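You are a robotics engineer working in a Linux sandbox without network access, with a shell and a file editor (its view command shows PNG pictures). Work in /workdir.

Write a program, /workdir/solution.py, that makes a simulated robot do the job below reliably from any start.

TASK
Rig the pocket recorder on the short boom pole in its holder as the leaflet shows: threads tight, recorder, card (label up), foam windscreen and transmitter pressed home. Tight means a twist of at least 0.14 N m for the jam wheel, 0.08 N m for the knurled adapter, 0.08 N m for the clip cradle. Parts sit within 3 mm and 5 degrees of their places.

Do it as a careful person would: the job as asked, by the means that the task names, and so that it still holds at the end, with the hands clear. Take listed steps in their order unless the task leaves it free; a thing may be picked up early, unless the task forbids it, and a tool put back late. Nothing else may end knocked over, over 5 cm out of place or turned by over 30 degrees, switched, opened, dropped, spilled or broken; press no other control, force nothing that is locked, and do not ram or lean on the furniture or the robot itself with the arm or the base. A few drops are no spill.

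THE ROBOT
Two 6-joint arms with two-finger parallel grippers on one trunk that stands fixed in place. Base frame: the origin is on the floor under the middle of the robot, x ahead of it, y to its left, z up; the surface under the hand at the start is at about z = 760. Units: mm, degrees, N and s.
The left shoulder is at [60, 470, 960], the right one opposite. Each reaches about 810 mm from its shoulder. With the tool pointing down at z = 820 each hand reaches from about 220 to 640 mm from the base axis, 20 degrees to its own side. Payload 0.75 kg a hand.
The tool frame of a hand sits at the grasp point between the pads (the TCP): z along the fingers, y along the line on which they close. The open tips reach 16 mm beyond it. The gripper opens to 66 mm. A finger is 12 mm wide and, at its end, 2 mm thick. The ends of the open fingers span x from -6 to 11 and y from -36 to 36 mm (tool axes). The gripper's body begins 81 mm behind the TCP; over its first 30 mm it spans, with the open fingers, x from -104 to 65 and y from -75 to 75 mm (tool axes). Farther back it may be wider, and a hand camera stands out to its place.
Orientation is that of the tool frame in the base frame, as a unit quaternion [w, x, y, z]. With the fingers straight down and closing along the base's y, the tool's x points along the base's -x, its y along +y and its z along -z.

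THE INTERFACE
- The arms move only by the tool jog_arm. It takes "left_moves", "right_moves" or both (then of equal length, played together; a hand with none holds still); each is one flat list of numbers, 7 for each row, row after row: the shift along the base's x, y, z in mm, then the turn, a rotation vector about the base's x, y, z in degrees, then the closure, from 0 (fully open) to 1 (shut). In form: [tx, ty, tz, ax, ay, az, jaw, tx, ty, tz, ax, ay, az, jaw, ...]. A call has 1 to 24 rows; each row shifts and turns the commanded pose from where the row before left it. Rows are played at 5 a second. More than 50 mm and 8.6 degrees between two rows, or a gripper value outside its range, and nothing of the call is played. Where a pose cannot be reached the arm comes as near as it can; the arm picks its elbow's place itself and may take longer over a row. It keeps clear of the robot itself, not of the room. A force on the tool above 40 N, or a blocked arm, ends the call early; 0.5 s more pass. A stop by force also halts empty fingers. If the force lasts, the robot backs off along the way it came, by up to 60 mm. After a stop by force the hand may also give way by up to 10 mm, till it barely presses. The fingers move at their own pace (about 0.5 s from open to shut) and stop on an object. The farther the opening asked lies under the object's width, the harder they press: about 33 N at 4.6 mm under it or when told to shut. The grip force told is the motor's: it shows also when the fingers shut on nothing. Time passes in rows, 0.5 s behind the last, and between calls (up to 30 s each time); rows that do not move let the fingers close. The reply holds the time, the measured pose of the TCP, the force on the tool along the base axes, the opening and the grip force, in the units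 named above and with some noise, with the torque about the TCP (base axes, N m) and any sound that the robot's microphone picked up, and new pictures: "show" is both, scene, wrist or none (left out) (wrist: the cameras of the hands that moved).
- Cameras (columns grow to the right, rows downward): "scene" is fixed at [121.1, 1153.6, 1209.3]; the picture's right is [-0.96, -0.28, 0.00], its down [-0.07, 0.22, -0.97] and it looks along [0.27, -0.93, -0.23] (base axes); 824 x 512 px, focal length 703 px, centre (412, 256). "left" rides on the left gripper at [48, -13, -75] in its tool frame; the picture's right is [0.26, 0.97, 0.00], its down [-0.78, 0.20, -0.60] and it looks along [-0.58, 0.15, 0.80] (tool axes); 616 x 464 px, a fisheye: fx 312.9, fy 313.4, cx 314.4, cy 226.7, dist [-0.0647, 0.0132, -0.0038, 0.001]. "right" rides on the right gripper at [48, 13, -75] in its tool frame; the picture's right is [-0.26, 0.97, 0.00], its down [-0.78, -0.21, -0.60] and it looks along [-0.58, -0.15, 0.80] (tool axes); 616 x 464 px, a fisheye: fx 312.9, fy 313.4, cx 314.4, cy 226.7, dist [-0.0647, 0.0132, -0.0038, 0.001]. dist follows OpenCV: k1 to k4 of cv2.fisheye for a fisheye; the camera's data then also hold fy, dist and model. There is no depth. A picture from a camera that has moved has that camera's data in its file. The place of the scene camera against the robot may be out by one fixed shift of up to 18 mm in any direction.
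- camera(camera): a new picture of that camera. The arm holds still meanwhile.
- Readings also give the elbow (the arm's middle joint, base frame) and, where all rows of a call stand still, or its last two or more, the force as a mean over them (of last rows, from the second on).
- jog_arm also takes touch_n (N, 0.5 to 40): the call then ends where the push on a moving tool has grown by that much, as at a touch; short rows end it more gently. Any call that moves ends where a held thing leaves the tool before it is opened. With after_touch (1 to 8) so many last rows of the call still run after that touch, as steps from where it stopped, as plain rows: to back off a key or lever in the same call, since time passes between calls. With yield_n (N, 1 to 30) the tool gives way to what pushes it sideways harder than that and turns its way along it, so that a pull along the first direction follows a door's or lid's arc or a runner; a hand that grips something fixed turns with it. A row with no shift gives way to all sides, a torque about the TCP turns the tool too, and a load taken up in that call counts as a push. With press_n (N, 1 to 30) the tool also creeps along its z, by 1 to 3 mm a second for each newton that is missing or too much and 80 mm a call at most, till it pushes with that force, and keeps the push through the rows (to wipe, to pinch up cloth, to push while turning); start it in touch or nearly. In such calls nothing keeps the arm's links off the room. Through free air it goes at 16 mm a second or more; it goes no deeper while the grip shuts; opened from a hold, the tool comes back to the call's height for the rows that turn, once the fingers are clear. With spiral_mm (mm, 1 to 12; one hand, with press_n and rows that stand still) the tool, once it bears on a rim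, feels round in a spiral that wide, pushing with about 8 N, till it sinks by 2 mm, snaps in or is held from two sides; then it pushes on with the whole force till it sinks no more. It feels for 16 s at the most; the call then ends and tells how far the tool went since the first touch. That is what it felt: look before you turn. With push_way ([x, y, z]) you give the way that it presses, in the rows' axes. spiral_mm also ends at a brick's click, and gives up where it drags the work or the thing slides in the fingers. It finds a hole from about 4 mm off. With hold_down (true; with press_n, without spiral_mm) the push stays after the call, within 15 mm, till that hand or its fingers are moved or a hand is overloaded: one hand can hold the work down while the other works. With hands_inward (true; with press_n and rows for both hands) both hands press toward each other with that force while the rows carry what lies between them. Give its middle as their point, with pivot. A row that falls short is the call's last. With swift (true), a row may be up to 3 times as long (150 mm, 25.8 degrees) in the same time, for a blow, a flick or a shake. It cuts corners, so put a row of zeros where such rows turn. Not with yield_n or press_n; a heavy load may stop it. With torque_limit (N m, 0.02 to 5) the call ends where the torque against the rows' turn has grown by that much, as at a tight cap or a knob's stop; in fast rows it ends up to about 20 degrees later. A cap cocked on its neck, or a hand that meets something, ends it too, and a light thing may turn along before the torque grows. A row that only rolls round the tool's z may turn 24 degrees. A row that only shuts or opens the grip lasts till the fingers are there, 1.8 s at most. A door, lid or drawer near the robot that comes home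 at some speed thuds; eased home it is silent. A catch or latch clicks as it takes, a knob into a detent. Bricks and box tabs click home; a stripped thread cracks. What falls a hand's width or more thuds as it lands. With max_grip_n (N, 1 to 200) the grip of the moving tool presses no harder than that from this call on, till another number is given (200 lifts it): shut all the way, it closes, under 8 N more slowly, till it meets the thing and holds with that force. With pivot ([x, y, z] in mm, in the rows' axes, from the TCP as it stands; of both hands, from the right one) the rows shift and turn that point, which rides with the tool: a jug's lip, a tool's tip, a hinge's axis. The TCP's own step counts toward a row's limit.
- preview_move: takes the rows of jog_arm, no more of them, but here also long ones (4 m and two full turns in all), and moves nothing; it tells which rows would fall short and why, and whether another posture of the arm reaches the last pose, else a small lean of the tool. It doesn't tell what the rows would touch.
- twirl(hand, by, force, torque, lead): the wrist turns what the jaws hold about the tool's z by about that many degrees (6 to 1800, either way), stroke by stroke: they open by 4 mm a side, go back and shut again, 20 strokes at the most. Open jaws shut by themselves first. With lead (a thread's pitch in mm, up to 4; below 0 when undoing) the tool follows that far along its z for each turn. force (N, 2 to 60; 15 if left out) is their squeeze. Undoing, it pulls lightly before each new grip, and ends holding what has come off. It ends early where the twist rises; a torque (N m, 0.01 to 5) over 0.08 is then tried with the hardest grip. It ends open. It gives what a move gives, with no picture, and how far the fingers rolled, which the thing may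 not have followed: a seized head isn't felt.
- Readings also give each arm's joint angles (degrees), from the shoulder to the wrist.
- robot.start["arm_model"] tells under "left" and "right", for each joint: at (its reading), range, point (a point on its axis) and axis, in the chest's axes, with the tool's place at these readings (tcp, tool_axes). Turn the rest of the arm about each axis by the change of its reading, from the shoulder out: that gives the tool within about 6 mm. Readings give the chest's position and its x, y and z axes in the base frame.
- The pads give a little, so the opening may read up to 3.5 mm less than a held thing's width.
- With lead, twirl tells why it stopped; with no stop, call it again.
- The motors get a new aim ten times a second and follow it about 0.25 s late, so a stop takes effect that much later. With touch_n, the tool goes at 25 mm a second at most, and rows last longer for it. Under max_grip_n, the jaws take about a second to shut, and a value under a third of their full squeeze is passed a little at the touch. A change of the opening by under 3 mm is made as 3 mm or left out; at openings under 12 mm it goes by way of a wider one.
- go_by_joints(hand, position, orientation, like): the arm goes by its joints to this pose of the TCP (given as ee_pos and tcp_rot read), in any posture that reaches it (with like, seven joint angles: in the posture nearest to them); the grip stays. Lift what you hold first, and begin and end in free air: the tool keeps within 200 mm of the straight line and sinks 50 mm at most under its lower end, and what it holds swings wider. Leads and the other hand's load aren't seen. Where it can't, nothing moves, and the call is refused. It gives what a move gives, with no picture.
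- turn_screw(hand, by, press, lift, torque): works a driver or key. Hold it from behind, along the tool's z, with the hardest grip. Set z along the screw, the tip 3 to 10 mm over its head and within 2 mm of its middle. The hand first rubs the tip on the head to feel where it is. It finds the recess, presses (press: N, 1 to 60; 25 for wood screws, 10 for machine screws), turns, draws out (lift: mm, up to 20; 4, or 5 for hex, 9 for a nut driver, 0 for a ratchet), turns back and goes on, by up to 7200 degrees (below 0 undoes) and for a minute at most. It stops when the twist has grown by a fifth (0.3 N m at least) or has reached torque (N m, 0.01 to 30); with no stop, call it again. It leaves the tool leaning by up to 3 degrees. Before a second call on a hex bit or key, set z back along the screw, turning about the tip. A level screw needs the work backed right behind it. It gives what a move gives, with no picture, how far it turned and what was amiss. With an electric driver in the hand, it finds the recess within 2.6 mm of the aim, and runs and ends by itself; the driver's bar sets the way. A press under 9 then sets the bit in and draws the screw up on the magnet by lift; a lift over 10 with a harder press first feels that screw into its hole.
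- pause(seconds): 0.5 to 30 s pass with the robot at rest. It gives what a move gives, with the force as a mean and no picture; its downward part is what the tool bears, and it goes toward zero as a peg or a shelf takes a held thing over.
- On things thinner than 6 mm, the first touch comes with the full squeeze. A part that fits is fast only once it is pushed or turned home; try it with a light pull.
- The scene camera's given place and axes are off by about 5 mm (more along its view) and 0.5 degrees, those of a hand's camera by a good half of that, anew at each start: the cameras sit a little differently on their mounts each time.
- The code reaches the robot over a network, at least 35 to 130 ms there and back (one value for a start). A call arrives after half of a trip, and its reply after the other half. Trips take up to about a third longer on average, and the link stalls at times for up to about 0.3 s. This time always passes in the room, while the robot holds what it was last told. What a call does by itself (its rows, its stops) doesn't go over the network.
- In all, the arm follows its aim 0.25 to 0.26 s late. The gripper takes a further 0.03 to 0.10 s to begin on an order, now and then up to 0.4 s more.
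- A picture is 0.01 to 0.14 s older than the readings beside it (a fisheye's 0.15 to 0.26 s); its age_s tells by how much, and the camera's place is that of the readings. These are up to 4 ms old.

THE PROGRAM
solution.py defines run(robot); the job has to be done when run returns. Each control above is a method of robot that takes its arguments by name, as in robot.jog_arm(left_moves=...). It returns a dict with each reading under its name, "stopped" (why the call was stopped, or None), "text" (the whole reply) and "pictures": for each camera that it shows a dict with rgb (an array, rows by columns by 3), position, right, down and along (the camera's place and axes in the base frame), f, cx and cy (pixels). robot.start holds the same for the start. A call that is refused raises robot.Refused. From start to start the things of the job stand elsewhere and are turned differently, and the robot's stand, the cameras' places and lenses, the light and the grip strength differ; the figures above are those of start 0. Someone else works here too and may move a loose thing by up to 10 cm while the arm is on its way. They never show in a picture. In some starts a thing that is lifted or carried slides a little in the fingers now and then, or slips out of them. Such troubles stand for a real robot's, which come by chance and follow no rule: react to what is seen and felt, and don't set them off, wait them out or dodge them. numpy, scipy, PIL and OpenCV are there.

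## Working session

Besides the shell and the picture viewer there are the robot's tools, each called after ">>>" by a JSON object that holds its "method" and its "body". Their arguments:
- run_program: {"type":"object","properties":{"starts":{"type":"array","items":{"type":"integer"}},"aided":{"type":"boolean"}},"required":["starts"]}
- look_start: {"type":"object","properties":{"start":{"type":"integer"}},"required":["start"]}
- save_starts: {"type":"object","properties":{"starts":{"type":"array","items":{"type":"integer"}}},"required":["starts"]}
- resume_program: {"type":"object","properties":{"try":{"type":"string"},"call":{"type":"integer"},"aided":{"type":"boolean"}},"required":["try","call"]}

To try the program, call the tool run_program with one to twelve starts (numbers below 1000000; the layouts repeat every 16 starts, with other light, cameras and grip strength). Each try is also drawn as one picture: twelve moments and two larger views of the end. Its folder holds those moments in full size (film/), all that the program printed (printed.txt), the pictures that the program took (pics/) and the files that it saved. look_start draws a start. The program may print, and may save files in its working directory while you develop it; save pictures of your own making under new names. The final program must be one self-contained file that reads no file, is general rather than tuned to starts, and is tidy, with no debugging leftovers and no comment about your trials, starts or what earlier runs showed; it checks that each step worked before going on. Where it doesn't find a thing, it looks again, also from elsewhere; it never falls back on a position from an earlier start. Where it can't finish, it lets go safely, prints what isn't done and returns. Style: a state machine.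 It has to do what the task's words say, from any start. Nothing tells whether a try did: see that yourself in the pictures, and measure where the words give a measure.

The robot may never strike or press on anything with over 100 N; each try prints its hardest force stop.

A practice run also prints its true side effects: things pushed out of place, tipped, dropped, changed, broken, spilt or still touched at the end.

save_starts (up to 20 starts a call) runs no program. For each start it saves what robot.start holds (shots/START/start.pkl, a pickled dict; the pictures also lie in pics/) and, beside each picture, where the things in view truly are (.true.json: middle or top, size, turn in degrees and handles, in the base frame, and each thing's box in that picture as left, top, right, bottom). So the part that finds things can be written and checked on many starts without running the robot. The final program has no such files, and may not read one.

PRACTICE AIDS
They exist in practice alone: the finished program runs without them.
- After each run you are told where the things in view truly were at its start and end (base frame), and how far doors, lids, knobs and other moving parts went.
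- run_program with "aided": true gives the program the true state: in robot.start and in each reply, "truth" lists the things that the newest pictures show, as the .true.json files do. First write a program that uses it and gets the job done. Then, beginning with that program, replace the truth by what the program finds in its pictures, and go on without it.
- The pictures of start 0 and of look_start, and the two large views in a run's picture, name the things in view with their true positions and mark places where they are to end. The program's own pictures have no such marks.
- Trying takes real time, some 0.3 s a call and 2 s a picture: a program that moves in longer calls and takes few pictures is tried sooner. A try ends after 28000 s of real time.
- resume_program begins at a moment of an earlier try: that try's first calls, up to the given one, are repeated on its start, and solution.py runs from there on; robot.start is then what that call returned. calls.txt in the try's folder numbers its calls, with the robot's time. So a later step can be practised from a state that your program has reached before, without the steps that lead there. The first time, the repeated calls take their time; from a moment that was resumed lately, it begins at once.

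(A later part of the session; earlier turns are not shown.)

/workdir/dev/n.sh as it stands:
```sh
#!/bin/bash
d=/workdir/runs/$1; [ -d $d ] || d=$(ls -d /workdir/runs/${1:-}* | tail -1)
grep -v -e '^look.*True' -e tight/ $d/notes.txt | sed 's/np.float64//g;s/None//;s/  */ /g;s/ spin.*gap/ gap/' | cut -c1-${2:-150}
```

```bash
cd /workdir/dev; for s in 49 50 52 ; do echo "== $s"; ./n.sh 052_start$s 170 | awk '/set on the foam/{f=1} /set in the transmitter/{f=0} f' | grep -E "^(CHECK|find|squarely|front|plan|TROUBLE| TRUE foam)" | head -40; done; sed -n 1,45p ../src/48_finding.py; sed -n 190,300p ../src/60_bench.py
```

```text
== 49
CHECKPOINT 867 set on the foam t=1321
find foam 244 (array([ 98.3, -301.5, 21.4]), array([0., 1., 0.]), 0.56, 'TRUTH [-1.7 -1.4 0.8] tilt 88/90')
squarely 0.65
front 0.23506355
plan foam right grip [ 0. -1. -0.2] [ 0. -0.2 1. ] 58.0 direct 
TROUBLE 977 set on the foam the foam did not go into its place 
 TRUE foam windscreen [496.0, -222.0, 918.0] -1.0 93
CHECKPOINT 978 set on the foam t=1493
TROUBLE 1073 set on the foam the foam did not go into its place 
 TRUE foam windscreen [433.0, -259.0, 792.0] -91.0 90
CHECKPOINT 1087 set on the foam t=1649
find foam 238 (array([ -5.5, -160.3, 21.1]), array([-0., 1., -0.]), 0.57, 'TRUTH [-1.5 -1.6 0. ] tilt 90/90')
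squarely 0.79
front 1.8498101
plan foam right grip [ 0. -1. -0.] [ 0. -0. 1.] 58.0 direct 
 TRUE foam windscreen [492.0, -204.0, 918.0] -178.0 93
CHECKPOINT 1131 press the foam home t=1716
 TRUE foam windscreen [492.0, -186.0, 918.0] -179.0 90
== 50
CHECKPOINT 948 set on the foam t=1489
find foam 240 (array([ 98.6, -301.3, 20.5]), array([-0., 1., 0.]), 0.7, 'TRUTH [-0.4 -1.4 0.1] tilt 88/90')
squarely 0.54
front 0.22901678
plan foam right grip [ 0. -1. -0.2] [-0. 0.2 -1. ] 58.0 direct 
TROUBLE 1056 set on the foam the foam did not go into its place 
 TRUE foam windscreen [496.0, -122.0, 909.0] 1.0 84
CHECKPOINT 1057 set on the foam t=1659
TROUBLE 1147 set on the foam the foam did not go into its place 
 TRUE foam windscreen [476.0, -154.0, 792.0] -71.0 90
CHECKPOINT 1161 set on the foam t=1819
find foam 241 (array([ 39.1, -163.7, 21.2]), array([ 0., 1., -0.]), 0.71, 'TRUTH [-1.2 -1.8 0.1] tilt 90/90')
squarely 0.78
front 1.9198685
plan foam right grip [ 0. -1. 0.3] [0. 0.3 1. ] 58.0 relay (array([ 26.3, -319.4, 21.2]), array([0., 1., 0.]))
find foam 241 (array([ 28.2, -319.6, 21. ]), array([-0., 1., 0.]), 0.69, 'TRUTH [ 0.6 -1. 0.1] tilt 89/90')
squarely 0.69
front 1.2751536
plan foam right grip [ 0. -1. -0.2] [-0. 0.2 -1. ] 58.0 direct 
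 TRUE foam windscreen [494.0, -108.0, 919.0] -179.0 89
CHECKPOINT 1290 press the foam home t=2010
TROUBLE 1323 press the foam home the foam was not seen in its place 
 TRUE foam windscreen [476.0, -81.0, 794.0] -171.0 180
CHECKPOINT 1328 set on the foam t=2069
find foam 240 
find foam 240 
find foam 7027 (array([ 62.9, -82.7, 47.7]), array([-0., 0., -1.]), 0.66, 'TRUTH [-0.3 -1.9 0.7] tilt 179/180')
find foam 242 (array([ 62.9, -82.6, 0. ]), array([-0., -0., 1.]), 0.62, 'TRUTH [-0.1 -1.7 1. ] tilt 0/180')
squarely 0.99
front 1.6956635
plan foam right grip [0.7 0. 0.7] [ 0.7 0. -0.7] 42.6 relay (array([ 50.4, -245. , 48. ]), array([ 0., 0., -1.]))
find foam 245 (array([ 49.5, -246.3, 0.3]), array([ 0., -0., 1.]), 0.69, 'TRUTH [-0.5 -2. 1.3] tilt 0/180')
squarely 1.0
front 1.0902419
plan foam right grip [0. 0. 1.] [ 0. -1. 0.] 58.0 relay (array([ 113.3, -333.8, 48. ]), array([ 0., 0., -1.]))
find foam 244 (array([ 114.6, -333.4, 0.1]), array([-0., 0., 1.]), 0.72, 'TRUTH [ 0.8 -2.4 1.1] tilt 0/180')
squarely 1.0
front 0.79501486
plan foam right grip [ 0. -0.7 0.7] [ 0. -0.7 -0.7] 58.0 relay (array([ 7.4, -254.3, 21.2]), array([0., 1., 0.]))
find foam 244 (array([ 11.3, -254. , 21.5]), array([ 0., 1., -0.]), 0.62, 'TRUTH [ 0.3 -3.3 0.4] tilt 90/90')
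== 52
CHECKPOINT 787 set on the foam t=1239
find foam 241 (array([ 50.4, -301.4, 21.1]), array([-0., 1., -0.]), 0.68, 'TRUTH [-0.6 -1.5 0.1] tilt 90/90')
squarely 0.77
front 1.7682204
plan foam right grip [ 0. -1. -0.2] [-0. 0.2 -1. ] 58.0 direct 
TROUBLE 910 set on the foam the foam did not go into its place 
 TRUE foam windscreen [442.0, -174.0, 916.0] 179.0 91
CHECKPOINT 911 set on the foam t=1428
TROUBLE 1015 set on the foam the foam did not go into its place 
 TRUE foam windscreen [412.0, -197.0, 792.0] -137.0 90
CHECKPOINT 1031 set on the foam t=1583
find foam 241 (array([ 32.1, -130.2, 20.9]), array([-0., -1., -0.]), 0.43, 'TRUTH [-0.7 -0.9 -0.3] tilt 90/90')
find foam 241 (array([ 32.1, -130.2, 20.9]), array([-0., -1., -0.]), 0.43, 'TRUTH [-0.7 -0.9 -0.3] tilt 90/90')
squarely 0.71
front 1.6114428
plan foam right grip [ 0. 1. -0.3] [-0. -0.3 -1. ] 58.0 relay (array([ 12. , -344.8, 0. ]), array([0., 0., 1.]))
find foam 239 (array([ 10.1, -346.8, -1.8]), array([-0., -0., 1.]), 0.64, 'TRUTH [-0.7 -1.7 -0.8] tilt 0/0')
squarely 1.0
front 0.016124249
squarely 0.78
front -0.008477211
plan foam right grip [ 0. -0.8 -0.6] [-0. 0.6 -0.8] 58.0 direct 
 TRUE foam windscreen [437.0, -158.0, 918.0] 0.0 89
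CHECKPOINT 1119 press the foam home t=1733
TROUBLE 1154 press the foam home the foam was not seen in its place 
 TRUE foam windscreen [441.0, -138.0, 792.0] 0.0 90
CHECKPOINT 1159 set on the foam t=1803
find foam 244 
find foam 244 (array([129.9, -29.5, 28.2]), array([ 1. , -0.1, 0.1]), 0.42, 'TRUTH [27.9 58. 8.7] tilt 86/90')
squarely -0.38
squarely 0.72
front 0.124247074
squarely -0.31
squarely 0.27
TROUBLE 1187 set on the foam no grip reaches the foam 
 TRUE foam windscreen [458.0, -143.0, 792.0] -6.0 90
CHECKPOINT 1192 set on the foam t=1878
find foam 244 (array([101.3, -74.1, 28.3]), array([-1., -0., -0.]), 0.12, 'TRUTH [ 6.5 42.9 7.2] tilt 90/90')
find foam 244 
find foam 6974 (array([ 93.2, -116.6, 21.4]), array([ 0., 1., -0.]), 0.65, 'TRUTH [0.5 0.3 0.3] tilt 90/90')
# ----------------------------------------------------------------------------------------------------------------------
# Finding the parts that lie about
# ----------------------------------------------------------------------------------------------------------------------
TABLE_LEVEL, TABLE_FRONT, CARD_STAND = -11.0, -160.0, 2.2
TAIL_DOWN = about(0, -20.5)[:, 2]
UPS = {"holder": [EZ], "wheel": [EZ], "adapter": [EY, EZ], "cradle": [TAIL_DOWN, EZ], "recorder": [EZ],
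       "card": [EZ], "foam": [EY], "transmitter": [EY]}
# What else may point up after a fall.
FALLEN_UPS = {"wheel": [EY], "adapter": [], "recorder": [EY, -EZ, EX, -EX], "card": [EY], "foam": [EZ, EX],
              "cradle": [EY, *unit([(0.0, -0.3, -0.96), (0.98, -0.21, 0.0), (-0.98, -0.21, 0.0)])],
              "transmitter": [-EZ, EX]}
# The least merit of a fit from close by that is taken for the real thing.
BELIEVED = {"wheel": 0.45, "adapter": 0.33, "cradle": 0.33, "recorder": 0.48, "card": 0.38, "foam": 0.4, "transmitter": 0.42}
CELL = 4.0
MAP = np.stack(np.meshgrid(np.arange(TABLE_FRONT, 240.0, CELL), np.arange(-540.0, 540.0, CELL), indexing="ij"), axis=-1)
EVERYWHERE, ON_BOARD = np.ones(MAP.shape[:2], bool), (np.abs(MAP) < BOARD_HALF).all(axis=2)
FRONTS = {"card": ((0.0, 1.05, 21.0), EY), "foam": ((0.0, 0.0, 0.0), -EZ), "transmitter": ((0.0, 8.1, 37.0), EY)}


def shows_front(name, picture, frame):
    """Whether white print, or the sharp near rim of the foam's mouth, shows on the expected side."""
    def colours(points):
        return picture.sample(picture.soft, picture.pixels(apply(frame, FRONTS[name][0] + points))) + 4.0

    if name == "foam":
        way = max((EX, -EX, EY, -EY), key=lambda way: way @ apply(inverse(frame), picture.frame[:3, 3]))
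        rim = MOUTH * (way + np.linspace(-0.65, 0.65, 9)[:, None] * np.cross(way, EZ))
        levels = np.log(colours(rim + np.arange(-4.0, 5.0)[:, None, None] * way).sum(axis=-1))
        note('front', np.median((levels[2:] - levels[:-2]).max(axis=0)))
        return np.median((levels[2:] - levels[:-2]).max(axis=0)) > 0.22
    red, green, blue = colours(corners(np.arange(-7, 8), (0,), np.arange(-7, 7))).T
    white = blue > 0.55 * green if name == "card" else red / blue > np.median(red / blue) + 0.15
    note('front', white.mean())
    return white.mean() > (0.1 if name == "card" else 0.06)


def plug_contrast(picture, frame):
    """How much the place of the transmitter's plug differs from what lies to both sides of it."""
    side = unit(np.cross(apply(inverse(frame), picture.frame[:3, 3]), EZ))
    lines = corners((0,), (0,), np.arange(3, 11)) + np.array([-4.0, -0.7, 0.0, 0.7, 4.0])[:, None, None] * side
    level = np.sqrt(picture.sample(picture.soft, picture.pixels(apply(frame, lines))))
    return np.median(np.minimum(norm(level[1:4] - level[0]), norm(level[1:4] - level[4])).max(axis=0))


def flipped(name, frame, axis):
            pictures.append(self.view(target, distance, unlike=[picture.frame[:3, 3] for picture in pictures], **wishes))
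        return pictures

    def refit(self, name, pictures, shift=3.0, yaw=6.0):
        """Correct the place of a part from new pictures. False if it is not there."""
        guess = self.parts[name]
        fit = Fit(pictures, SHAPES[name], guess, lying_spread(guess, shift, yaw), (14, 10, 7, 5, 3, 2, 2), self.covers(name))
        note('refit', name, step_to(guess, fit.frame), round(fit.quality, 2), round(fit.seen, 2), off_truth(self, name, fit.frame))
        if fit.quality < 0.35 or fit.seen < 0.25:
            return False
        self.parts[name] = squared_up(name, fit.frame)
        return True

    def spot_part(self, name, pictures, region, least):
        """Search pictures for a part, and take note of its place if it is there. One that fell may lie on the holder."""
        fallen, covers = name in self.upset, self.covers(name)
        pole = [(SHAPES["holder"][1:], self.parts["holder"])] * (name in ("cradle", "recorder", "foam"))
        on_holder = (blackness if name == "cradle" else main_colour(name), pole + self.covers(name, "holder"))
        best = None
        for likeness, masks in [(main_colour(name), covers)] + [on_holder] * fallen:
            if best is None or best.merit < BELIEVED[name] + 0.15:
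                fit = search(name, pictures, covers, Evidence(pictures, likeness, masks), region, fallen)
                note('find', name, region.sum(), fit and (fit.frame[:3, 3], fit.frame[2, :3], round(float(fit.merit), 2), off_truth(self, name, fit.frame)))
                if fit and fit.merit > (best.merit if best else least):
                    best = fit
        if best:
            self.parts[name] = squared_up(name, best.frame)
        return best is not None

    def spot_on_rig(self, name):
        """A part that fell over the rig may have come to rest on top of it."""
        rig = [other for other, frame in self.parts.items() if other == "stud" or frame[2, 3] > STUD_SHOULDER - 10.0]
        top = max(apply(self.parts[other], solid_points(other))[:, 2].max() for other in rig)
        spot = np.r_[self.parts["stud"][:2, 3], top - 4.0]
        pictures = self.views(spot + 10.0 * EZ, 200.0, 3, elevation=45.0, without=rig)
        alike = [cover for cover in self.covers() if cover[0][0].tint == SHAPES[name][0].tint]
        fit = search(name, pictures, self.covers(), Evidence(pictures, main_colour(name), alike), norm(MAP - spot[:2]) < 80.0,
                     True, spot[2])
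        note('on rig', name, fit and (fit.frame[:3, 3], fit.frame[2, :3], round(float(fit.merit), 2), off_truth(self, name, fit.frame)))
        if fit and fit.merit > BELIEVED[name] and apply(fit.frame, middle_of(name))[2] > STUD_SHOULDER:
            self.parts[name] = squared_up(name, right_way_round(name, pictures, fit.frame, self.covers()))
        return name in self.parts

    def find(self, name):
        """Look for a loose part: where it was last, round that place, on the rig, and all over the board."""
        unsearched, least = EVERYWHERE.copy(), max(0.28, BELIEVED[name] - 0.06 * self.searches[name])
        near_rig = name not in self.parts or norm(self.parts[name][:2, 3] - self.parts["stud"][:2, 3]) < 120.0
        for attempt in range(5):
            if name in self.parts:
                spot = apply(self.parts[name], middle_of(name))
                pictures = self.views(spot, 210.0 if name == "recorder" else 175.0, 2 + (name in self.upset), without=(name,))
                if spot[2] > STUD_SHOULDER and self.refit(name, pictures):
                    return
                away = norm(MAP - spot[:2])
                if self.spot_part(name, pictures, away < 35.0, least):
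                    self.parts[name] = right_way_round(name, pictures, self.parts[name], self.covers(name))
                    points = apply(self.parts[name], solid_points(name))
                    if clearance(points, 0.0, fur_box(self.fur_side)) < 25.0:
                        self.fur_side = points[:, 0].max() + 25.0
                    return self.find_front(name)
                if attempt > 0 and name in self.upset:
                    unsearched &= away > 20.0
                self.upset.update([name] * (attempt > 0))
                pictures = self.views(spot * (1, 1, 0), 290.0, 3, pictures, elevation=70.0, without=(name,))
                if self.spot_part(name, pictures, unsearched & (away < 200.0), 0.8 * least):
                    continue
                del self.parts[name]
            if near_rig and name in self.upset and self.spot_on_rig(name):
                continue
            near_rig = False
            self.upset.add(name)
            self.spot_part(name, self.survey(), unsearched, 0.7 * least)
        self.searches[name] += 1
        raise Trouble("the %s was not found" % name)

    def find_front(self, name):
        """The outlines do not tell where the foam's mouth and the labels are: look for them on both sides.
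        If only one side can be seen well, and is blank, the other is the front."""
        if name not in FRONTS or (name == "card" and self.parts[name][2, 2] < 0.9) or (
                name == "transmitter" and name not in self.upset):
            return
        spot, facing = FRONTS[name]
        sides, eyes, blank = [self.parts[name], flipped(name, self.parts[name], np.cross(facing, EX))], [[], []], [0.0, 0.0]
        for side in (0, 1, 0, 1):
            frame = sides[side]
            middle, outward = apply(frame, spot), frame[:3, :3] @ facing
            if outward[2] < -0.7:
                continue
            picture = self.view(middle, 150.0, toward=-outward - 0.8 * EZ, without=(name,), unlike=eyes[side])
            eyes[side].append(picture.frame[:3, 3])
            fit = Fit([picture], SHAPES[name][:1], frame, lying_spread(frame, 1.5, 3.0), covers=self.covers(name))
            squarely = unit(picture.frame[:3, 3] - middle) @ outward
            note('squarely', round(squarely, 2))
            if squarely > 0.3 and shows_front(name, picture, fit.frame):
                self.parts[name] = frame
                return
            blank[side] = max(blank[side], squarely)
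        if min(blank) > min(0.5, max(blank) - 0.15):
            raise Trouble("the front of the %s was not seen" % name)
        self.parts[name] = sides[np.argmin(blank)]
```

```bash
cd /workdir/dev; ./n.sh 052_start52 170 | awk '/set on the foam/{f=1} f' | head -75; ./n.sh 052_start52 170 | grep -n "CHECKPOINT\|TROUBLE"
```

```text
CHECKPOINT 787 set on the foam t=1239
find foam 241 (array([ 50.4, -301.4, 21.1]), array([-0., 1., -0.]), 0.68, 'TRUTH [-0.6 -1.5 0.1] tilt 90/90')
squarely 0.77
front 1.7682204
plan foam right grip [ 0. -1. -0.2] [-0. 0.2 -1. ] 58.0 direct 
refit foam [ 0.2 -0.8 0.5 0.6 -0.2 0.3] 0.6 1.0 TRUTH [-0. -1.4 -0.9] tilt 90/90
take foam [ 1.1 0.9 0.7 0.2 -0.3 -0.1] [ 4.4 1.6 -0.8]
inspect foam [ 0.1 -0.3 -1.1 -1.5 -0.1 0.1] 0.78 0.71 38.0 TRUTH [-0.8 -1.6 -0.8] tilt 88/90
inspect foam [-0.1 -0.9 0. -1.8 0.1 0.1] 0.81 0.71 38.0 TRUTH [0.3 0. 0.2] tilt 88/91
sight [-0.3 -0.1 -0. 0. -0. 0. ] 0.43 0.02
inspect foam [ 0.3 1.9 -0.3 2.8 -0.1 -0.4] 0.75 0.76 57.1 TRUTH [0.6 0.2 0.3] tilt 93/93
sight [-0.2 -0.2 0.3 0. -0. -0. ] 0.58 0.1
inspect foam [-0. 0.2 -0. 0.6 0. -0.2] 0.84 0.76 57.1 TRUTH [ 0.1 -0. 0.5] tilt 92/92
sight [ 1.3 -1. -2.1 -0. -0. -0.1] 0.59 0.11
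near 827 [-0.3 -0.5 27. 1.9 -0.6 1.5] F [ 2.3 1.2 -0.4] 57.1
enter 0 0 828 [ 0. -0.1 26.5 2.1 -0.8 1.4] F [2.3 0.9 0. ] 57.1
enter 0.75 0 829 [-0. -0.2 26.7 2.1 -0.8 1.5] F [ 2.9 0.2 -0.7] 57.1
enter 2.5 0 830 [-0.2 -0.2 26.5 2.1 -0.8 1.5] F [ 2. -0.6 -0.5] 57.1
enter 2.5 1 831 [-0.2 -1.4 26.4 2. -0.8 1.7] F [3.8 0.1 0.4] 57.1
enter 2.5 2 832 [-0.8 -2.6 26.1 2.3 -0.8 1.7] F [ 0.5 -2.5 -2.1] 57.1
enter 3.5 1 833 [-0.7 -1.7 26.1 3.5 -0.9 1.2] F [ 1.7 -2.1 -1.6] 57.1
enter 3.5 0 834 [-0.5 -1.6 25.9 3.6 -0.9 1.2] F [ 1.9 -3.9 0.1] 57.1
inspect foam [-0.1 0.5 0.3 1.1 0.1 0.1] 0.84 0.76 57.1 TRUTH [0.6 0. 1. ] tilt 90/90
sight [-1.4 -0.2 -0.5 -0. -0. 0. ] 0.64 0.05
inspect foam [ 0. 0.2 -0. 0.4 -0. 0. ] 0.83 0.76 57.1 TRUTH [ 0.8 -0. 0.3] tilt 91/91
sight [-1.8 0.2 0.4 0. -0. 0.1] 0.6 0.09
near 849 [-0.8 0.5 29.3 2.3 -0.3 1.7] F [ 1.4 0.6 -1.3] 57.1
enter 0 0 850 [-0.4 -0.2 25.9 1.9 -0.6 2.6] F [3.9 0.1 3.8] 57.1
enter 0 0 851 [-0.6 0.2 25.6 2. -1.2 2.3] F [-0.1 -0.9 -0.2] 57.1
enter 0.75 0 852 [-0.9 0.5 25.8 2. -1.1 2.3] F [-0.7 -2.7 -0.5] 57.1
enter 2.5 0 853 [-1. 0.6 25.4 1.7 -1.1 2.4] F [ 0.8 -2.4 1.2] 57.1
enter 2.5 1 854 [-1.3 0.3 25.4 1.4 -1. 2.7] F [ 2.3 -2.1 1.1] 57.1
enter 2.5 2 855 [-0.3 1.4 24.5 1.3 -1.2 3. ] F [ 2.7 -2.3 0.2] 57.1
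enter 2.5 2 856 [ 0.1 0.9 23.5 0.3 -1.5 3.9] F [ 0.9 -2.8 -2. ] 57.1
enter 2.5 2 857 [-1.9 0.2 23.5 -0.1 -1.4 3.7] F [-0.1 -3.3 -0.6] 57.1
enter 3.5 1 858 [-0.4 0.7 23.2 -0.1 -1.4 4.3] F [-0.4 -4.4 0.3] 57.1
enter 3.5 0 859 [-0.4 0.8 23.1 -0.1 -1.7 4.1] F [ 2.2 -1.6 -0.9] 57.1
inspect foam [-0.1 0.4 0.5 -0.7 0.2 0.4] 0.87 0.76 57.1 TRUTH [0.6 0.2 1.2] tilt 89/93
sight [-0.1 0.4 -0.2 -0. 0. 0. ] 0.15 0.08
inspect foam [ 0.1 0.2 -0.1 0.6 0. 0.3] 0.88 0.76 57.1 TRUTH [0.4 0.3 1.1] tilt 91/94
sight [-0. -0.2 0.2 0. 0. 0. ] 0.21 0.11
near 874 [-0.9 -0. 29.2 0.8 -0.8 1.5] F [2. 1.7 1.1] 57.1
enter 0 0 875 [-1. -0.8 26.8 0.1 -1.1 2.3] F [-0.9 -1.7 -1.1] 57.1
enter 0 0 876 [-1.4 -0.4 25.5 0.4 -1.2 2.1] F [ 1.3 2. -0.3] 57.1
enter 0 0 877 [-1.5 -0.3 25.4 0.4 -1.1 2.2] F [0.5 0.8 0. ] 57.1
enter 0.75 0 878 [-1.3 -0.2 25.2 0.5 -1.1 2.3] F [-0.9 -0.3 -0.9] 57.1
enter 2.5 0 879 [-1.3 0.1 24.4 0.5 -1. 2.5] F [-0.3 -1.5 0.6] 57.1
enter 2.5 0 880 [-1.3 0.2 24. 0.4 -1. 2.6] F [-0.2 -3.1 -0.2] 57.1
enter 2.5 1 881 [-1.5 0.3 23.8 0. -1. 2.8] F [ 4.4 -1.2 2.5] 57.1
enter 2.5 2 882 [-0.6 0.7 23.4 -0.4 -1.4 3.2] F [ 1.1 -1.2 0.5] 57.1
enter 3.5 1 883 [-1.6 0.8 23.4 -1. -1.3 3.4] F [ 2.8 -0.8 0.1] 57.1
enter 3.5 0 884 [-1.6 0.9 23.4 -1.1 -1.6 3.4] F [ 0.3 -1.9 0. ] 57.1
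inspect foam [ 0. 0.3 0. 1.3 -0.1 0.1] 0.89 0.76 57.1 TRUTH [0.3 0.7 1. ] tilt 91/93
sight [ 0.4 -0.3 0.3 0. 0. -0. ] 0.15 0.07
inspect foam [-0.1 0. 0.1 0.2 0.1 -0.1] 0.93 0.76 57.1 TRUTH [ 0.8 -0.1 0.4] tilt 90/92
sight [ 0.5 -0.1 0.3 0. 0. -0. ] 0.16 0.09
near 899 [ 2.3 1.7 31.2 0.9 -0.4 1.6] F [ 1.2 0.8 -0.3] 57.1
enter 0 0 900 [ 1.3 2. 24.6 0.8 -0.5 2.6] F [-0.7 -0.6 -0.2] 57.1
enter 0 0 901 [ 1.9 2.1 24.3 0.8 -0.8 2.7] F [2.1 1.3 0.7] 57.1
enter 0.75 0 902 [ 1.9 2. 24.3 0.8 -0.9 2.7] F [2.5 1.8 0.2] 57.1
enter 2.5 0 903 [-0.2 1.7 23.4 0.5 -0.8 2.4] F [-1.2 -2.5 -1. ] 57.1
enter 2.5 0 904 [ 0.7 2.1 23.2 0.3 -0.8 2.7] F [-4.2 -5.7 -1.4] 57.1
enter 2.5 1 905 [ 0.9 2. 23. -0.1 -0.9 3. ] F [ 1.3 -0.4 -0.3] 57.1
enter 2.5 2 906 [ 3.4 1.3 22.7 0.1 -0.2 0.6] F [-4.7 -7.8 0.6] 57.1
enter 3.5 1 907 [ 3.2 0.8 22.7 -0.1 -0.6 0.1] F [-3.4 -8.1 0.4] 57.1
enter 3.5 0 908 [ 3.3 0.6 22.4 -0. -0.6 0.3] F [ 6.6 -1.2 4.4] 57.1
TROUBLE 910 set on the foam the foam did not go into its place 
 TRUE foam windscreen [442.0, -174.0, 916.0] 179.0 91
CHECKPOINT 911 set on the foam t=1428
inspect foam [ 0.1 0.2 0. 0.1 -0.1 0.1] 0.92 0.76 57.1 TRUTH [0.8 0.5 1. ] tilt 90/92
sight [ 0. 0. -0. -0. 0. -0.] 0.02 0.02
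inspect foam [-0. -0.1 0. -0.1 -0. -0. ] 0.94 0.76 57.1 TRUTH [0.3 0.3 0.6] tilt 89/91
sight [ 0. -0.3 0.1 0. -0. -0. ] 0.16 0.06
inspect foam [ 0. 0.1 -0. 0.2 -0. 0. ] 0.93 0.76 57.1 TRUTH [0.4 0.4 0.8] tilt 89/90
sight [ 0.4 0.9 -0.3 -0. 0. -0. ] 0.18 0.08
1:CHECKPOINT 0 find the parts t=0
10:CHECKPOINT 39 start the wheel t=57
39:CHECKPOINT 106 tighten the wheel t=176
55:CHECKPOINT 238 start the adapter t=405
80:CHECKPOINT 315 tighten the adapter t=539
95:CHECKPOINT 436 start the cradle t=730
122:CHECKPOINT 531 tighten the cradle t=884
146:CHECKPOINT 646 set in the recorder t=1028
166:CHECKPOINT 688 press the recorder home t=1090
180:CHECKPOINT 709 set in the card t=1120
205:CHECKPOINT 755 press the card home t=1189
224:CHECKPOINT 786 keep the rig tight t=1239
225:CHECKPOINT 787 set on the foam t=1239
291:TROUBLE 910 set on the foam the foam did not go into its place 
293:CHECKPOINT 911 set on the foam t=1428
360:TROUBLE 1015 set on the foam the foam did not go into its place 
363:CHECKPOINT 1031 set on the foam t=1583
397:CHECKPOINT 1119 press the foam home t=1733
415:TROUBLE 1154 press the foam home the foam was not seen in its place 
418:CHECKPOINT 1159 set on the foam t=1803
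427:TROUBLE 1187 set on the foam no grip reaches the foam 
429:CHECKPOINT 1192 set on the foam t=1878
482:TROUBLE 1396 set on the foam no free way 
484:CHECKPOINT 1401 set on the foam t=2394
517:CHECKPOINT 1495 press the foam home t=2583
531:CHECKPOINT 1519 set in the transmitter t=2616
554:CHECKPOINT 1559 press the transmitter home t=2666
576:TROUBLE 1626 press the transmitter home the transmitter was not seen in its place 
579:CHECKPOINT 1631 set in the transmitter t=2782
693:TROUBLE 1921 set in the transmitter the transmitter did not go into its place 
695:CHECKPOINT 1922 set in the transmitter t=3280
754:TROUBLE 2018 set in the transmitter the transmitter did not go into its place 
757:CHECKPOINT 2034 set in the transmitter t=3451
785:CHECKPOINT 2087 press the transmitter home t=3530
810:CHECKPOINT 2144 leave the rig tight t=3621
```

```bash
cd /workdir/dev; ./n.sh 052_start52 170 | sed -n 372,428p;  echo; ./n.sh 052_start50 170 | awk '/CHECKPOINT 1161/{f=1} /CHECKPOINT 1328/{f=0} f' | tail -52
```

```text
inspect foam [0.2 0.7 0.1 0.2 0. 0.1] 0.51 0.72 38.3 TRUTH [ 0.6 -1.6 -1. ] tilt 0/2
find foam 239 (array([ 10.1, -346.8, -1.8]), array([-0., -0., 1.]), 0.64, 'TRUTH [-0.7 -1.7 -0.8] tilt 0/0')
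squarely 1.0
front 0.016124249
squarely 0.78
front -0.008477211
plan foam right grip [ 0. -0.8 -0.6] [-0. 0.6 -0.8] 58.0 direct 
refit foam [ 0. -0.6 0.1 0.1 -0.3 -0.1] 0.74 0.82 TRUTH [-0.9 -2.4 -0.6] tilt 0/0
take foam [ 2.1 1.8 1.3 0.5 -0.5 0.2] [ 1.8 1.5 -0.9]
inspect foam [ 0.6 0.5 -0.2 0.5 -0.2 -0.1] 0.51 0.72 38.0 TRUTH [ 0.2 -2.8 -1.2] tilt 0/0
inspect foam [-0.4 -0. -0. 0.3 -0.1 0.3] 0.66 0.72 38.0 TRUTH [-0.2 0.3 0.2] tilt 90/89
sight [-0.7 -0. 0.1 0. -0. 0. ] 0.05 0.11
inspect foam [-0. 0. -0. 0.2 -0.1 0.1] 0.57 0.72 38.0 TRUTH [ 0.7 0.2 -0.3] tilt 90/89
sight [ 0.2 -0.4 0.2 0. -0. -0. ] 0.12 0.18
inspect foam [ 0. 0.5 -0.1 0.5 -0.1 0.1] 0.57 0.72 38.0 TRUTH [ 0.5 0.2 -0.2] tilt 90/89
sight [ 0.3 -0.1 0.2 0. -0. -0. ] 0.09 0.25
near 1110 [ 0.5 -0.1 28.4 0.5 -0.9 1.2] F [-0.2 -0.3 -0.6] 38.0
enter 0 0 1111 [ 0.5 1. 27.2 0.9 -1.1 1.1] F [-0.6 -0.5 -0.2] 38.0
enter 0 0 1112 [-0.9 0. 28.1 0.5 -0.8 0.9] F [-1.3 -1.3 -1.2] 38.0
enter 0 0 1113 [ 0.8 0.6 28.1 0.6 -1. 1.2] F [ 1.5 -0.7 -0.5] 38.0
enter 0 0 1114 [-0.8 0.6 28.1 0.6 -0.8 0.9] F [-0.6 -0.1 -1. ] 38.0
enter 0 1 1115 [ 0.4 0.6 24.6 0.5 -1.1 1.6] F [-0.5 1.1 -0.9] 38.0
enter 2.5 1 1116 [-2.4 1.3 20.5 0.5 -0.6 1.6] F [ 1.1 0.2 -2.4] 38.0
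inspect foam [ 0. -0.3 0. 0. -0. 0.1] 0.58 0.72 38.0 TRUTH [ 0.1 -0.7 -0.8] tilt 90/89
 TRUE foam windscreen [437.0, -158.0, 918.0] 0.0 89
CHECKPOINT 1119 press the foam home t=1733
press 1.25 1120 [ 0.3 1.4 17.4 -0.1 0.2 0.1] F [-5.2 -4.1 -0.3] 38.0
press 1.25 1121 [-0.8 1.1 12.1 0.4 0.1 -0. ] F [-1.7 -1.3 1.4] 38.0
press 1.25 1122 [-1.9 -0.5 6.5 0.1 0.6 0.2] F [-6.2 -3.9 -0.3] 38.0
press 1.25 1123 [0.1 0.1 2.2 0. 0.4 0.3] F [-5.1 -4.8 1.1] 38.0
press 1.25 1124 [ 2.5 0.5 1.5 0.1 -0.1 0.1] F [-4.8 -5.7 -0.6] 38.0
press 2.35 1125 [ 1.4 -0. 1.7 0.1 -0.3 -0. ] F [ 7.4 -0.5 -1.6] 38.0
press 3.45 1126 [ 1.1 1. 1.6 -0.2 0.1 0.1] F [-4. -7.2 -2.5] 38.0
press 4.55 1127 [ 2.1 0.8 1.3 -0.1 -0.2 0.4] F [ 4.4 -3.6 1.5] 38.0
press 5.65 1128 [ 1.3 1. 1.5 -0. -0.1 0.1] F [ 1.3 -7.1 -0.1] 38.0
press 6.75 1129 [ 1.6 0.9 1. -0. -0.3 -0.1] F [-3. -9.6 0.7] 38.0
press 7.85 1130 [ 1.3 0.7 1. 0. -0.1 0.2] F [ 5.1 -7.1 2.3] 38.0
press 8.95 1131 [ 1.3 0.4 0.7 0. -0.2 0.1] F [ 1.1 -9.3 -0.6] 38.0
press 10.05 1132 [ 1.4 0.4 0.5 0. -0.1 0.1] F [ -0.8 -12.5 -1.9] 38.0
 call 1134 jog_arm ['heard: thud']
recorder [-0.3 -0.7 1. 0. 0.3 -0. ] -143.2 0.6 stack [75.2 1.2] 0.61
fit foam [-1.8 0.3 5.5 0.6 -0.3 -0. ] 0.24
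fit foam [-2.3 -1.5 11.5 0.7 -0.2 -0.3] 0.16
TROUBLE 1154 press the foam home the foam was not seen in its place 
 TRUE clip cradle [437.0, -46.0, 903.0] -143.0 0
 TRUE foam windscreen [441.0, -138.0, 792.0] 0.0 90
CHECKPOINT 1159 set on the foam t=1803
refit foam [ 1.5 0.5 0. -0.4 -1.3 0.5] 0.12 1.0 TRUTH [ 53. 18.6 128.4] tilt 89/90
find foam 244 
find foam 244 (array([129.9, -29.5, 28.2]), array([ 1. , -0.1, 0.1]), 0.42, 'TRUTH [27.9 58. 8.7] tilt 86/90')
squarely -0.38
squarely 0.72
front 0.124247074
squarely -0.31
squarely 0.27
TROUBLE 1187 set on the foam no grip reaches the foam 
 TRUE foam windscreen [458.0, -143.0, 792.0] -6.0 90

enter 2.5 0 1237 [-1.8 -0.4 24. 2.5 -0.2 1.1] F [ 2.1 -1. 0. ] 57.1
enter 2.5 1 1238 [-1.1 -0.5 23.8 2.5 -0.4 1.3] F [6.4 0.4 1. ] 57.1
enter 2.5 2 1239 [-0.3 -0.4 23. 2.4 -0.4 1.8] F [ 7.2 -0.1 2.5] 57.1
enter 2.5 2 1240 [ 0.1 1. 22.6 -0.3 -0.1 -0.1] F [-7.6 -8.4 -1. ] 57.1
enter 3.5 1 1241 [ 1. 1.1 22.1 -0.2 -0.3 0.1] F [-2.6 -7.9 1.5] 57.1
enter 3.5 0 1242 [ 1.1 1.1 22. -0.2 -0.4 0.1] F [-5.1 -8.6 -1.4] 57.1
inspect foam [-0.1 -0.3 0. -0.5 0.2 0.1] 0.85 0.76 57.1 TRUTH [ 0.5 -0.2 0.8] tilt 89/90
sight [-1.7 -1.5 0. 0. -0. 0. ] 0.44 0.04
inspect foam [ 0.1 0.6 0. 1.4 -0.1 0.1] 0.82 0.76 57.1 TRUTH [ 0.1 -0.1 1.3] tilt 91/91
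sight [0.4 0. 0.2 0. 0. 0. ] 0.19 0.1
near 1255 [-0.4 1.4 29.5 1.7 -0.1 1. ] F [2.9 2.9 0. ] 57.1
enter 0 0 1256 [ 0.1 1.1 25.6 1.3 -0.7 1.9] F [3.5 1.4 0. ] 57.1
enter 0 0 1257 [-1. 0.7 26.1 1.1 -0.5 1.7] F [ 0.6 0.2 -0.1] 57.1
enter 0.75 0 1258 [-0.7 0.9 25.9 1.2 -0.7 1.7] F [3.2 0.7 0.2] 57.1
enter 2.5 0 1259 [-2.3 1.3 23. 1.3 -0.6 1.8] F [ 2.8 0.4 -1.4] 57.1
enter 2.5 0 1260 [-0.8 1.7 22.4 -0.3 -0.3 0. ] F [-8.7 -9.2 -0.8] 57.1
enter 2.5 1 1261 [ 0.3 2. 22.3 -0.2 -0.3 0. ] F [-8.5 -8.9 -0.9] 57.1
enter 2.5 2 1262 [ 1.8 1.8 21.9 -0. -0.3 0.2] F [-10.5 -10.6 -1.5] 57.1
enter 3.5 1 1263 [ 2.1 1.8 21.7 -0.1 -0.4 0.1] F [ -8.8 -10.8 -2.5] 57.1
enter 3.5 0 1264 [ 2.4 1.9 21.4 -0. -0.5 0.1] F [ -5.9 -10.2 -1.7] 57.1
inspect foam [ 0. 0.1 -0.1 -0. -0.1 0. ] 0.87 0.76 57.1 TRUTH [ 0.9 -0.2 0.8] tilt 90/89
sight [ 0.3 -0.8 0.6 0. -0. -0. ] 0.22 0.05
inspect foam [-0. -0.1 0.1 0.1 0.1 0. ] 0.84 0.76 57.1 TRUTH [ 0.6 -0.3 1.4] tilt 91/90
sight [ 0.2 -0.5 0.3 0. 0. -0. ] 0.16 0.1
near 1279 [-1.9 -0.1 27.8 2.2 -0.2 0.3] F [-2.3 -2. -1.3] 57.1
enter 0 0 1280 [-0.4 0.5 26.7 2.4 -0.3 0.7] F [-1.5 -1. -1.9] 57.1
enter 0 0 1281 [-0.7 -0.5 29.2 1.8 -0.2 0.6] F [-3.5 -2.5 -1.1] 57.1
enter 0.75 0 1282 [-1.6 0.1 26.2 2.4 -0.4 0.5] F [-0.5 -0.4 -1.7] 57.1
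enter 0.75 0 1283 [-1.1 -0.4 27.1 1.8 -0.1 1. ] F [-1.5 -1.9 -2.2] 57.1
enter 2.5 0 1284 [-3.3 0.9 23.1 2. 0. 1. ] F [-4.4 -5.3 -3. ] 57.1
enter 2.5 0 1285 [-2.8 -0.1 23.1 1.3 0. 1.6] F [ 1.6 -1. 1.7] 57.1
enter 2.5 1 1286 [-1.1 1.6 21.8 1.1 -0.6 2.3] F [ 0.5 -2.3 -0.5] 57.1
enter 2.5 1 1287 [ 2.2 1.9 20.9 -0.2 -0.4 0.3] F [ -8.2 -10. -0.8] 57.1
inspect foam [-0. 0. 0. -0. 0.1 0. ] 0.82 0.76 57.1 TRUTH [ 0.9 -0.9 1.4] tilt 89/89
 TRUE foam windscreen [494.0, -108.0, 919.0] -179.0 89
CHECKPOINT 1290 press the foam home t=2010
press 1.25 1291 [ 2.7 1.4 21.3 -0.3 -0.3 0.3] F [-5.2 -6.2 1.2] 57.1
press 2.35 1292 [ 2.8 0.5 21. -0.3 -0.3 0.4] F [7.7 0.1 2.9] 57.1
press 3.45 1293 [ 2.4 0.8 21. -0.3 -0.3 0.3] F [-0.8 -5.2 0.3] 57.1
press 4.55 1294 [ 3.1 0.7 20.6 -0.1 -0.4 0.5] F [ 3.9 -3.6 2.8] 57.1
press 5.65 1295 [ 3.1 0.8 20.5 -0.1 -0.4 0.5] F [-2.3 -7.7 1.3] 57.1
press 6.75 1296 [ 3.1 1.2 20.3 -0.1 -0.4 0.5] F [ 0.6 -10.2 -0.9] 57.1
press 7.85 1297 [ 2.9 1.6 20.2 -0.3 -0.4 0.4] F [ -6.3 -14.5 -1.3] 57.1
press 8.95 1298 [ 3.9 0.4 19.9 -0.1 -0.5 0.7] F [ 6.4 -5.6 2.1] 57.1
press 10.05 1299 [ 4. 0.7 19.6 -0.1 -0.5 0.8] F [ -5.3 -15.6 -1.3] 57.1
 call 1301 jog_arm ['heard: thud']
recorder [-0.4 -0.8 0.5 -0.1 0.1 0. ] -167.7 0.71 stack [74.7 2.3] 0.65
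fit foam [ 0.6 0.9 32.9 -0.4 0.3 0. ] 0.17
fit foam [-1.3 0.5 22.9 -0. 0.3 -0.3] 0.14
TROUBLE 1323 press the foam home the foam was not seen in its place 
 TRUE clip cradle [487.0, 5.0, 902.0] -168.0 0
 TRUE foam windscreen [476.0, -81.0, 794.0] -171.0 180
```

```bash
cd /workdir/dev; cat ../src/90_machine.py; sed -n '/def cradle_to_turn/,$p' ../src/80_rigging.py; sed -n 95,192p ../src/60_bench.py
```

```text
# ----------------------------------------------------------------------------------------------------------------------
# The state machine
# ----------------------------------------------------------------------------------------------------------------------
# State: (action, its arguments, the next state, the state to go back to if the part is not where it was put).
STATES = {
    "find the parts": (Rigger.take_stock, (), "start the wheel", None),
    "start the wheel": (Rigger.start_thread, ("wheel",), "tighten the wheel", None),
    "tighten the wheel": (Rigger.run_down, ("wheel",), "start the adapter", "start the wheel"),
    "start the adapter": (Rigger.start_thread, ("adapter",), "tighten the adapter", None),
    "tighten the adapter": (Rigger.run_down, ("adapter",), "start the cradle", "start the adapter"),
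    "start the cradle": (Rigger.start_thread, ("cradle",), "tighten the cradle", None),
    "tighten the cradle": (Rigger.tighten_cradle, (), "set in the recorder", "start the cradle"),
    "set in the recorder": (Rigger.insert, ("recorder",), "press the recorder home", None),
    "press the recorder home": (Rigger.press_home, ("recorder",), "set in the card", "set in the recorder"),
    "set in the card": (Rigger.insert, ("card",), "press the card home", None),
    "press the card home": (Rigger.press_home, ("card",), "keep the rig tight", "set in the card"),
    "keep the rig tight": (Rigger.keep_tight, (False,), "set on the foam", "set in the recorder"),
    "set on the foam": (Rigger.insert, ("foam",), "press the foam home", None),
    "press the foam home": (Rigger.press_home, ("foam",), "set in the transmitter", "set on the foam"),
    "set in the transmitter": (Rigger.insert, ("transmitter",), "press the transmitter home", None),
    "press the transmitter home": (Rigger.press_home, ("transmitter",), "leave the rig tight", "set in the transmitter"),
    "leave the rig tight": (Rigger.keep_tight, (True,), None, "set in the recorder"),
}
TRIES = 6


def work(rigger, state):
    """Go through the states; a state that fails is tried again. Gives the state that could not be done, if any."""
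    failures = dict.fromkeys(STATES, 0)
    while state:
        action, arguments, following, earlier = STATES[state]
        enter_state(rigger, state)
        try:
            action(rigger, *arguments)
            state = following
        except (Trouble, ArithmeticError, LookupError, ValueError, cv2.error) as trouble:
            print("%s: %s" % (state, trouble))
            note('TROUBLE', CALLS[0], state, trouble, '' if isinstance(trouble, Trouble) else 'Error ' + traceback.format_exc())
            failures[state] += 1
            rigger.upset.update(arguments)
            rigger.let_go(keep=failures[state] % 2 == 1 and failures[state] < TRIES and not isinstance(trouble, Slid))
            if failures[state] == TRIES:
                return state
            if isinstance(trouble, Lost) and earlier:
                state = earlier
    return None


def run(robot):
    rigger = Rigger(robot)
    stuck = work(rigger, "find the parts")
    rigger.clear_hands()
    print("Not done: " + ", ".join(list(STATES)[list(STATES).index(stuck):]) if stuck else "The recorder is rigged.")
    def cradle_to_turn(self):
        """The count of what the cradle has still to turn, corrected by how it was last seen."""
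        self.to_turn["cradle"] += wrap(yaw_of(self.parts["cradle"]) - self.stop_yaw - self.to_turn["cradle"])
        return self.to_turn["cradle"]

    def crank(self, riders):
        """Drive the cradle round with the shut finger tips against the outside of a wing, till it stands a firm push."""
        def place(left):
            return self.on_stud(thread.home + thread.pitch * max(0.0, left) / 360.0, self.stop_yaw + left)

        def at(left, shift=np.zeros(3)):
            return pinches(apply(place(left), CRANK_SPOT + shift), rotation, CRANK_BITE)

        thread, tip = THREADS["cradle"], np.array([PAD, 0.0, TIP - CRANK_BITE])
        hand, rotation = self.crank_grip(riders)
        left, outward = self.cradle_to_turn() + 40.0, unit(CRANK_SPOT * (1, 1, 0))
        note('crank', hand.side, 'lean', round(180 - tilt_of(pose(rotation=rotation))), 'left', left)
        self.travel(hand, hand.calibration.joints(at(left, 30.0 * EZ)), 0.0)
        hand.look()
        hand.settle(at(left, 18.0 * EZ), tip, across=1.5)
        hand.slide(at(left), 5.0)
        force, crept, trim = 2.0, 0.0, np.zeros(3)
        while force <= CRANK_FORCE:
            if left < -500.0:
                raise Lost("the cradle did not come tight")
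            ahead = left - np.array([0.5, 1.0]) * (2.0 if force > 2.0 else 12.0 if left > 20.0 else 7.0)
            push = -force * about(2, self.stop_yaw + ahead + 15.0)[:, :, 0]
            hand.follow(hand.joints(np.array([at(angle, trim) for angle in ahead])), free=False, rest=int(force > 2.0),
                        strain=hand.strain(tip, push))
            spot = apply(inverse(place(left)) @ hand.tool, tip)
            gone = math.degrees(np.angle(complex(*CRANK_SPOT[:2]) / complex(*spot[:2])))
            missed = (norm(CRANK_SPOT[:2]) - norm(spot[:2])) * outward + (CRANK_SPOT[2] - spot[2]) * EZ
            trim = np.clip(0.8 * trim + 0.4 * missed, -3.0, 3.0)
            if force > 2.0 or gone < 3.0 or norm(missed) > 3.5: note('crank', CALLS[0], round(left), round(gone, 1), force, round(missed @ outward, 1), round(missed[2], 1), hand.force)
            left, crept = left - gone, crept + gone
            self.to_turn["cradle"] = min(left, self.to_turn["cradle"])
            if gone > (3.0 if force == 2.0 else 6.0) or crept > 15.0:
                force, crept = 2.0, 0.0
            elif force == 2.0 or gone < 1.5:
                force += 2.5
        hand.relax()
        hand.slide(at(left + 20.0), 4.0)
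        hand.slide(shifted(hand.tool, 30.0 * EZ))
        change = place(self.to_turn["cradle"]) @ inverse(self.parts["cradle"])
        for name in riders:
            self.parts[name] = change @ self.parts[name]

    def tighten_cradle(self):
        """The cradle is tight when it stands the push after all its turns, down on the adapter."""
        self.measure_height("cradle")
        self.crank(("cradle",))
        height, left = self.measure_height("cradle"), self.cradle_to_turn()
        if height > 3.0 or (left > 20.0 and (height > 0.8 or abs(wrap(left)) > 20.0)):
            raise Trouble("the cradle is not at its stop")
        self.stop_yaw, self.to_turn["cradle"] = yaw_of(self.parts["cradle"]), 0.0
        self.parts["cradle"][2, 3] = THREADS["cradle"].home

    def viewpoint(self, hand, target, distance, elevation=60.0, unlike=(), toward=None, without=()):
        """A posture that shows a point between the fingers, seen from about that elevation or along `toward`."""
        count = 1500
        turns = tool_turns(self.random.uniform(-180, 180, count), 85.0 * np.sqrt(self.random.uniform(0, 1, count)),
                           self.random.uniform(-180, 180, count))
        sights = turns @ SIGHT
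        eyes = target - distance * sights
        frames = pose(eyes - turns @ hand.calibration.mount[:3, 3], turns)
        q = hand.calibration.joints(frames)
        if toward is None:
            cost = np.abs(np.degrees(np.arcsin(-sights[:, 2])) - elevation)
        else:
            cost = np.degrees(np.arccos(np.clip(sights @ unit(toward), -1.0, 1.0)))
        cost = cost + 0.08 * np.abs(q - hand.q).max(axis=1) + 0.04 * np.abs(q[:, 3::2]).max(axis=1)
        for eye in unlike:
            cost += 1.3 * np.maximum(0.0, 40.0 - np.degrees(np.arccos(np.clip(sights @ unit(target - eye), -1.0, 1.0))))
        good = np.flatnonzero((hand.kinematics.slack(q) > 4.0) & (q[:, 4] > 20.0))
        good = good[room_for(frames[good], self.balls(hand), FLOORS + self.boxes()) > 22.0]
        if not len(good):
            return None, 1e3
        lines = target - sights[good, None] * np.linspace(15.0, distance, 20)[:, None]
        cost[good] += 60.0 * (clearance(lines, 0.0, self.boxes(*without)) < 2.0)
        best = good[np.argmin(cost[good])]
        return q[best], cost[best]

    def view(self, target, distance, hand=None, cells=0, **wishes):
        """A picture of a point, by the given hand or else by the one that is better placed."""
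        for _ in range(3):
            choices = []
            for other in [hand] if hand else self.hands.values():
                q, cost = self.viewpoint(other, np.asarray(target, float), distance, **wishes)
                choices.append((cost + 15.0 * (other.side not in self.out), other, q))
            _, chosen, q = min(choices, key=lambda choice: choice[0])
            if q is None:
                distance *= 1.2
                continue
            try:
                self.travel(chosen, q)
                return chosen.look(cells)
            except Lost:
                raise
            except Trouble as trouble:
                print("on the way to a view: %s" % trouble)
        raise Trouble("no place to look from")

    def anchor(self, hand):
        """Tie an arm to the board with a picture of the board's corner on its side."""
        end = 1.0 if hand.side == "left" else -1.0
        for x, y, distance in ((-60, 340, 270), (-90, 360, 240), (0, 330, 300), (-100, 300, 270), (40, 360, 250)):
            picture = self.view((x, y * end, 0.0), distance, hand, cells=4, elevation=80.0)
            if picture.located:
                hand.find_fingers(picture)
                return picture
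        raise Trouble("the board's grid was not recognised")

    def survey(self):
        """Pictures of the whole board from both hands."""
        pictures = []
        for side, end in (("left", 1.0), ("right", -1.0)):
            hand = self.hands[side]
            if not hand.calibration.sightings:
                pictures.append(self.anchor(hand))
            middle = np.clip(-self.board[1], -100.0, 100.0)
            for x, share in ((30, 0.0), (-50, 0.25), (0, 0.5), (-50, 0.75), (10, 1.0)):
                y = 370.0 * end + share * (middle - 370.0 * end)
                pictures.append(self.view((x, y, 0.0), 260.0, hand, elevation=68.0,
                                          unlike=[picture.frame[:3, 3] for picture in pictures[-1:]]))
                if pictures[-1].located and len(hand.calibration.seats) < 4:
                    hand.find_fingers(pictures[-1])
        return [picture for picture in pictures if picture.located]

    def covers(self, *without):
        return [(SHAPES[name], frame) for name, frame in self.parts.items() if name not in without]

    def take_stock(self):
        """Find the holder, the parts and the wooden blocks."""
        pictures = self.survey()
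        self.board = np.mean([hand.calibration.terms[:3] for hand in self.hands.values()], axis=0)
        holder = find_holder(pictures)
        note('holder', holder.frame[:3, 3], round(holder.quality, 2), len(pictures))
        if holder.quality < 0.2:
            raise Trouble("the pole's holder was not found")
        self.parts = {"holder": holder.frame, "stud": flat(*holder.frame[:2, 3], 0.0, 0.0)}
        for name in ("wheel", "transmitter", "cradle", "recorder", "foam", "adapter", "card"):
            fit = search(name, pictures, self.covers(), Evidence(pictures, main_colour(name), self.covers()), EVERYWHERE)
            note('stock', name, fit and (fit.frame[:3, 3], round(fit.merit, 2)))
            if fit and fit.merit > 0.3:
                self.parts[name] = fit.frame
        self.fixtures = find_blocks(pictures, self.covers())

    def views(self, target, distance, count=2, earlier=(), **wishes):
        """Pictures of a point from different sides."""
        pictures = list(earlier)
        for _ in range(count):
            pictures.append(self.view(target, distance, unlike=[picture.frame[:3, 3] for picture in pictures], **wishes))
        return pictures
```

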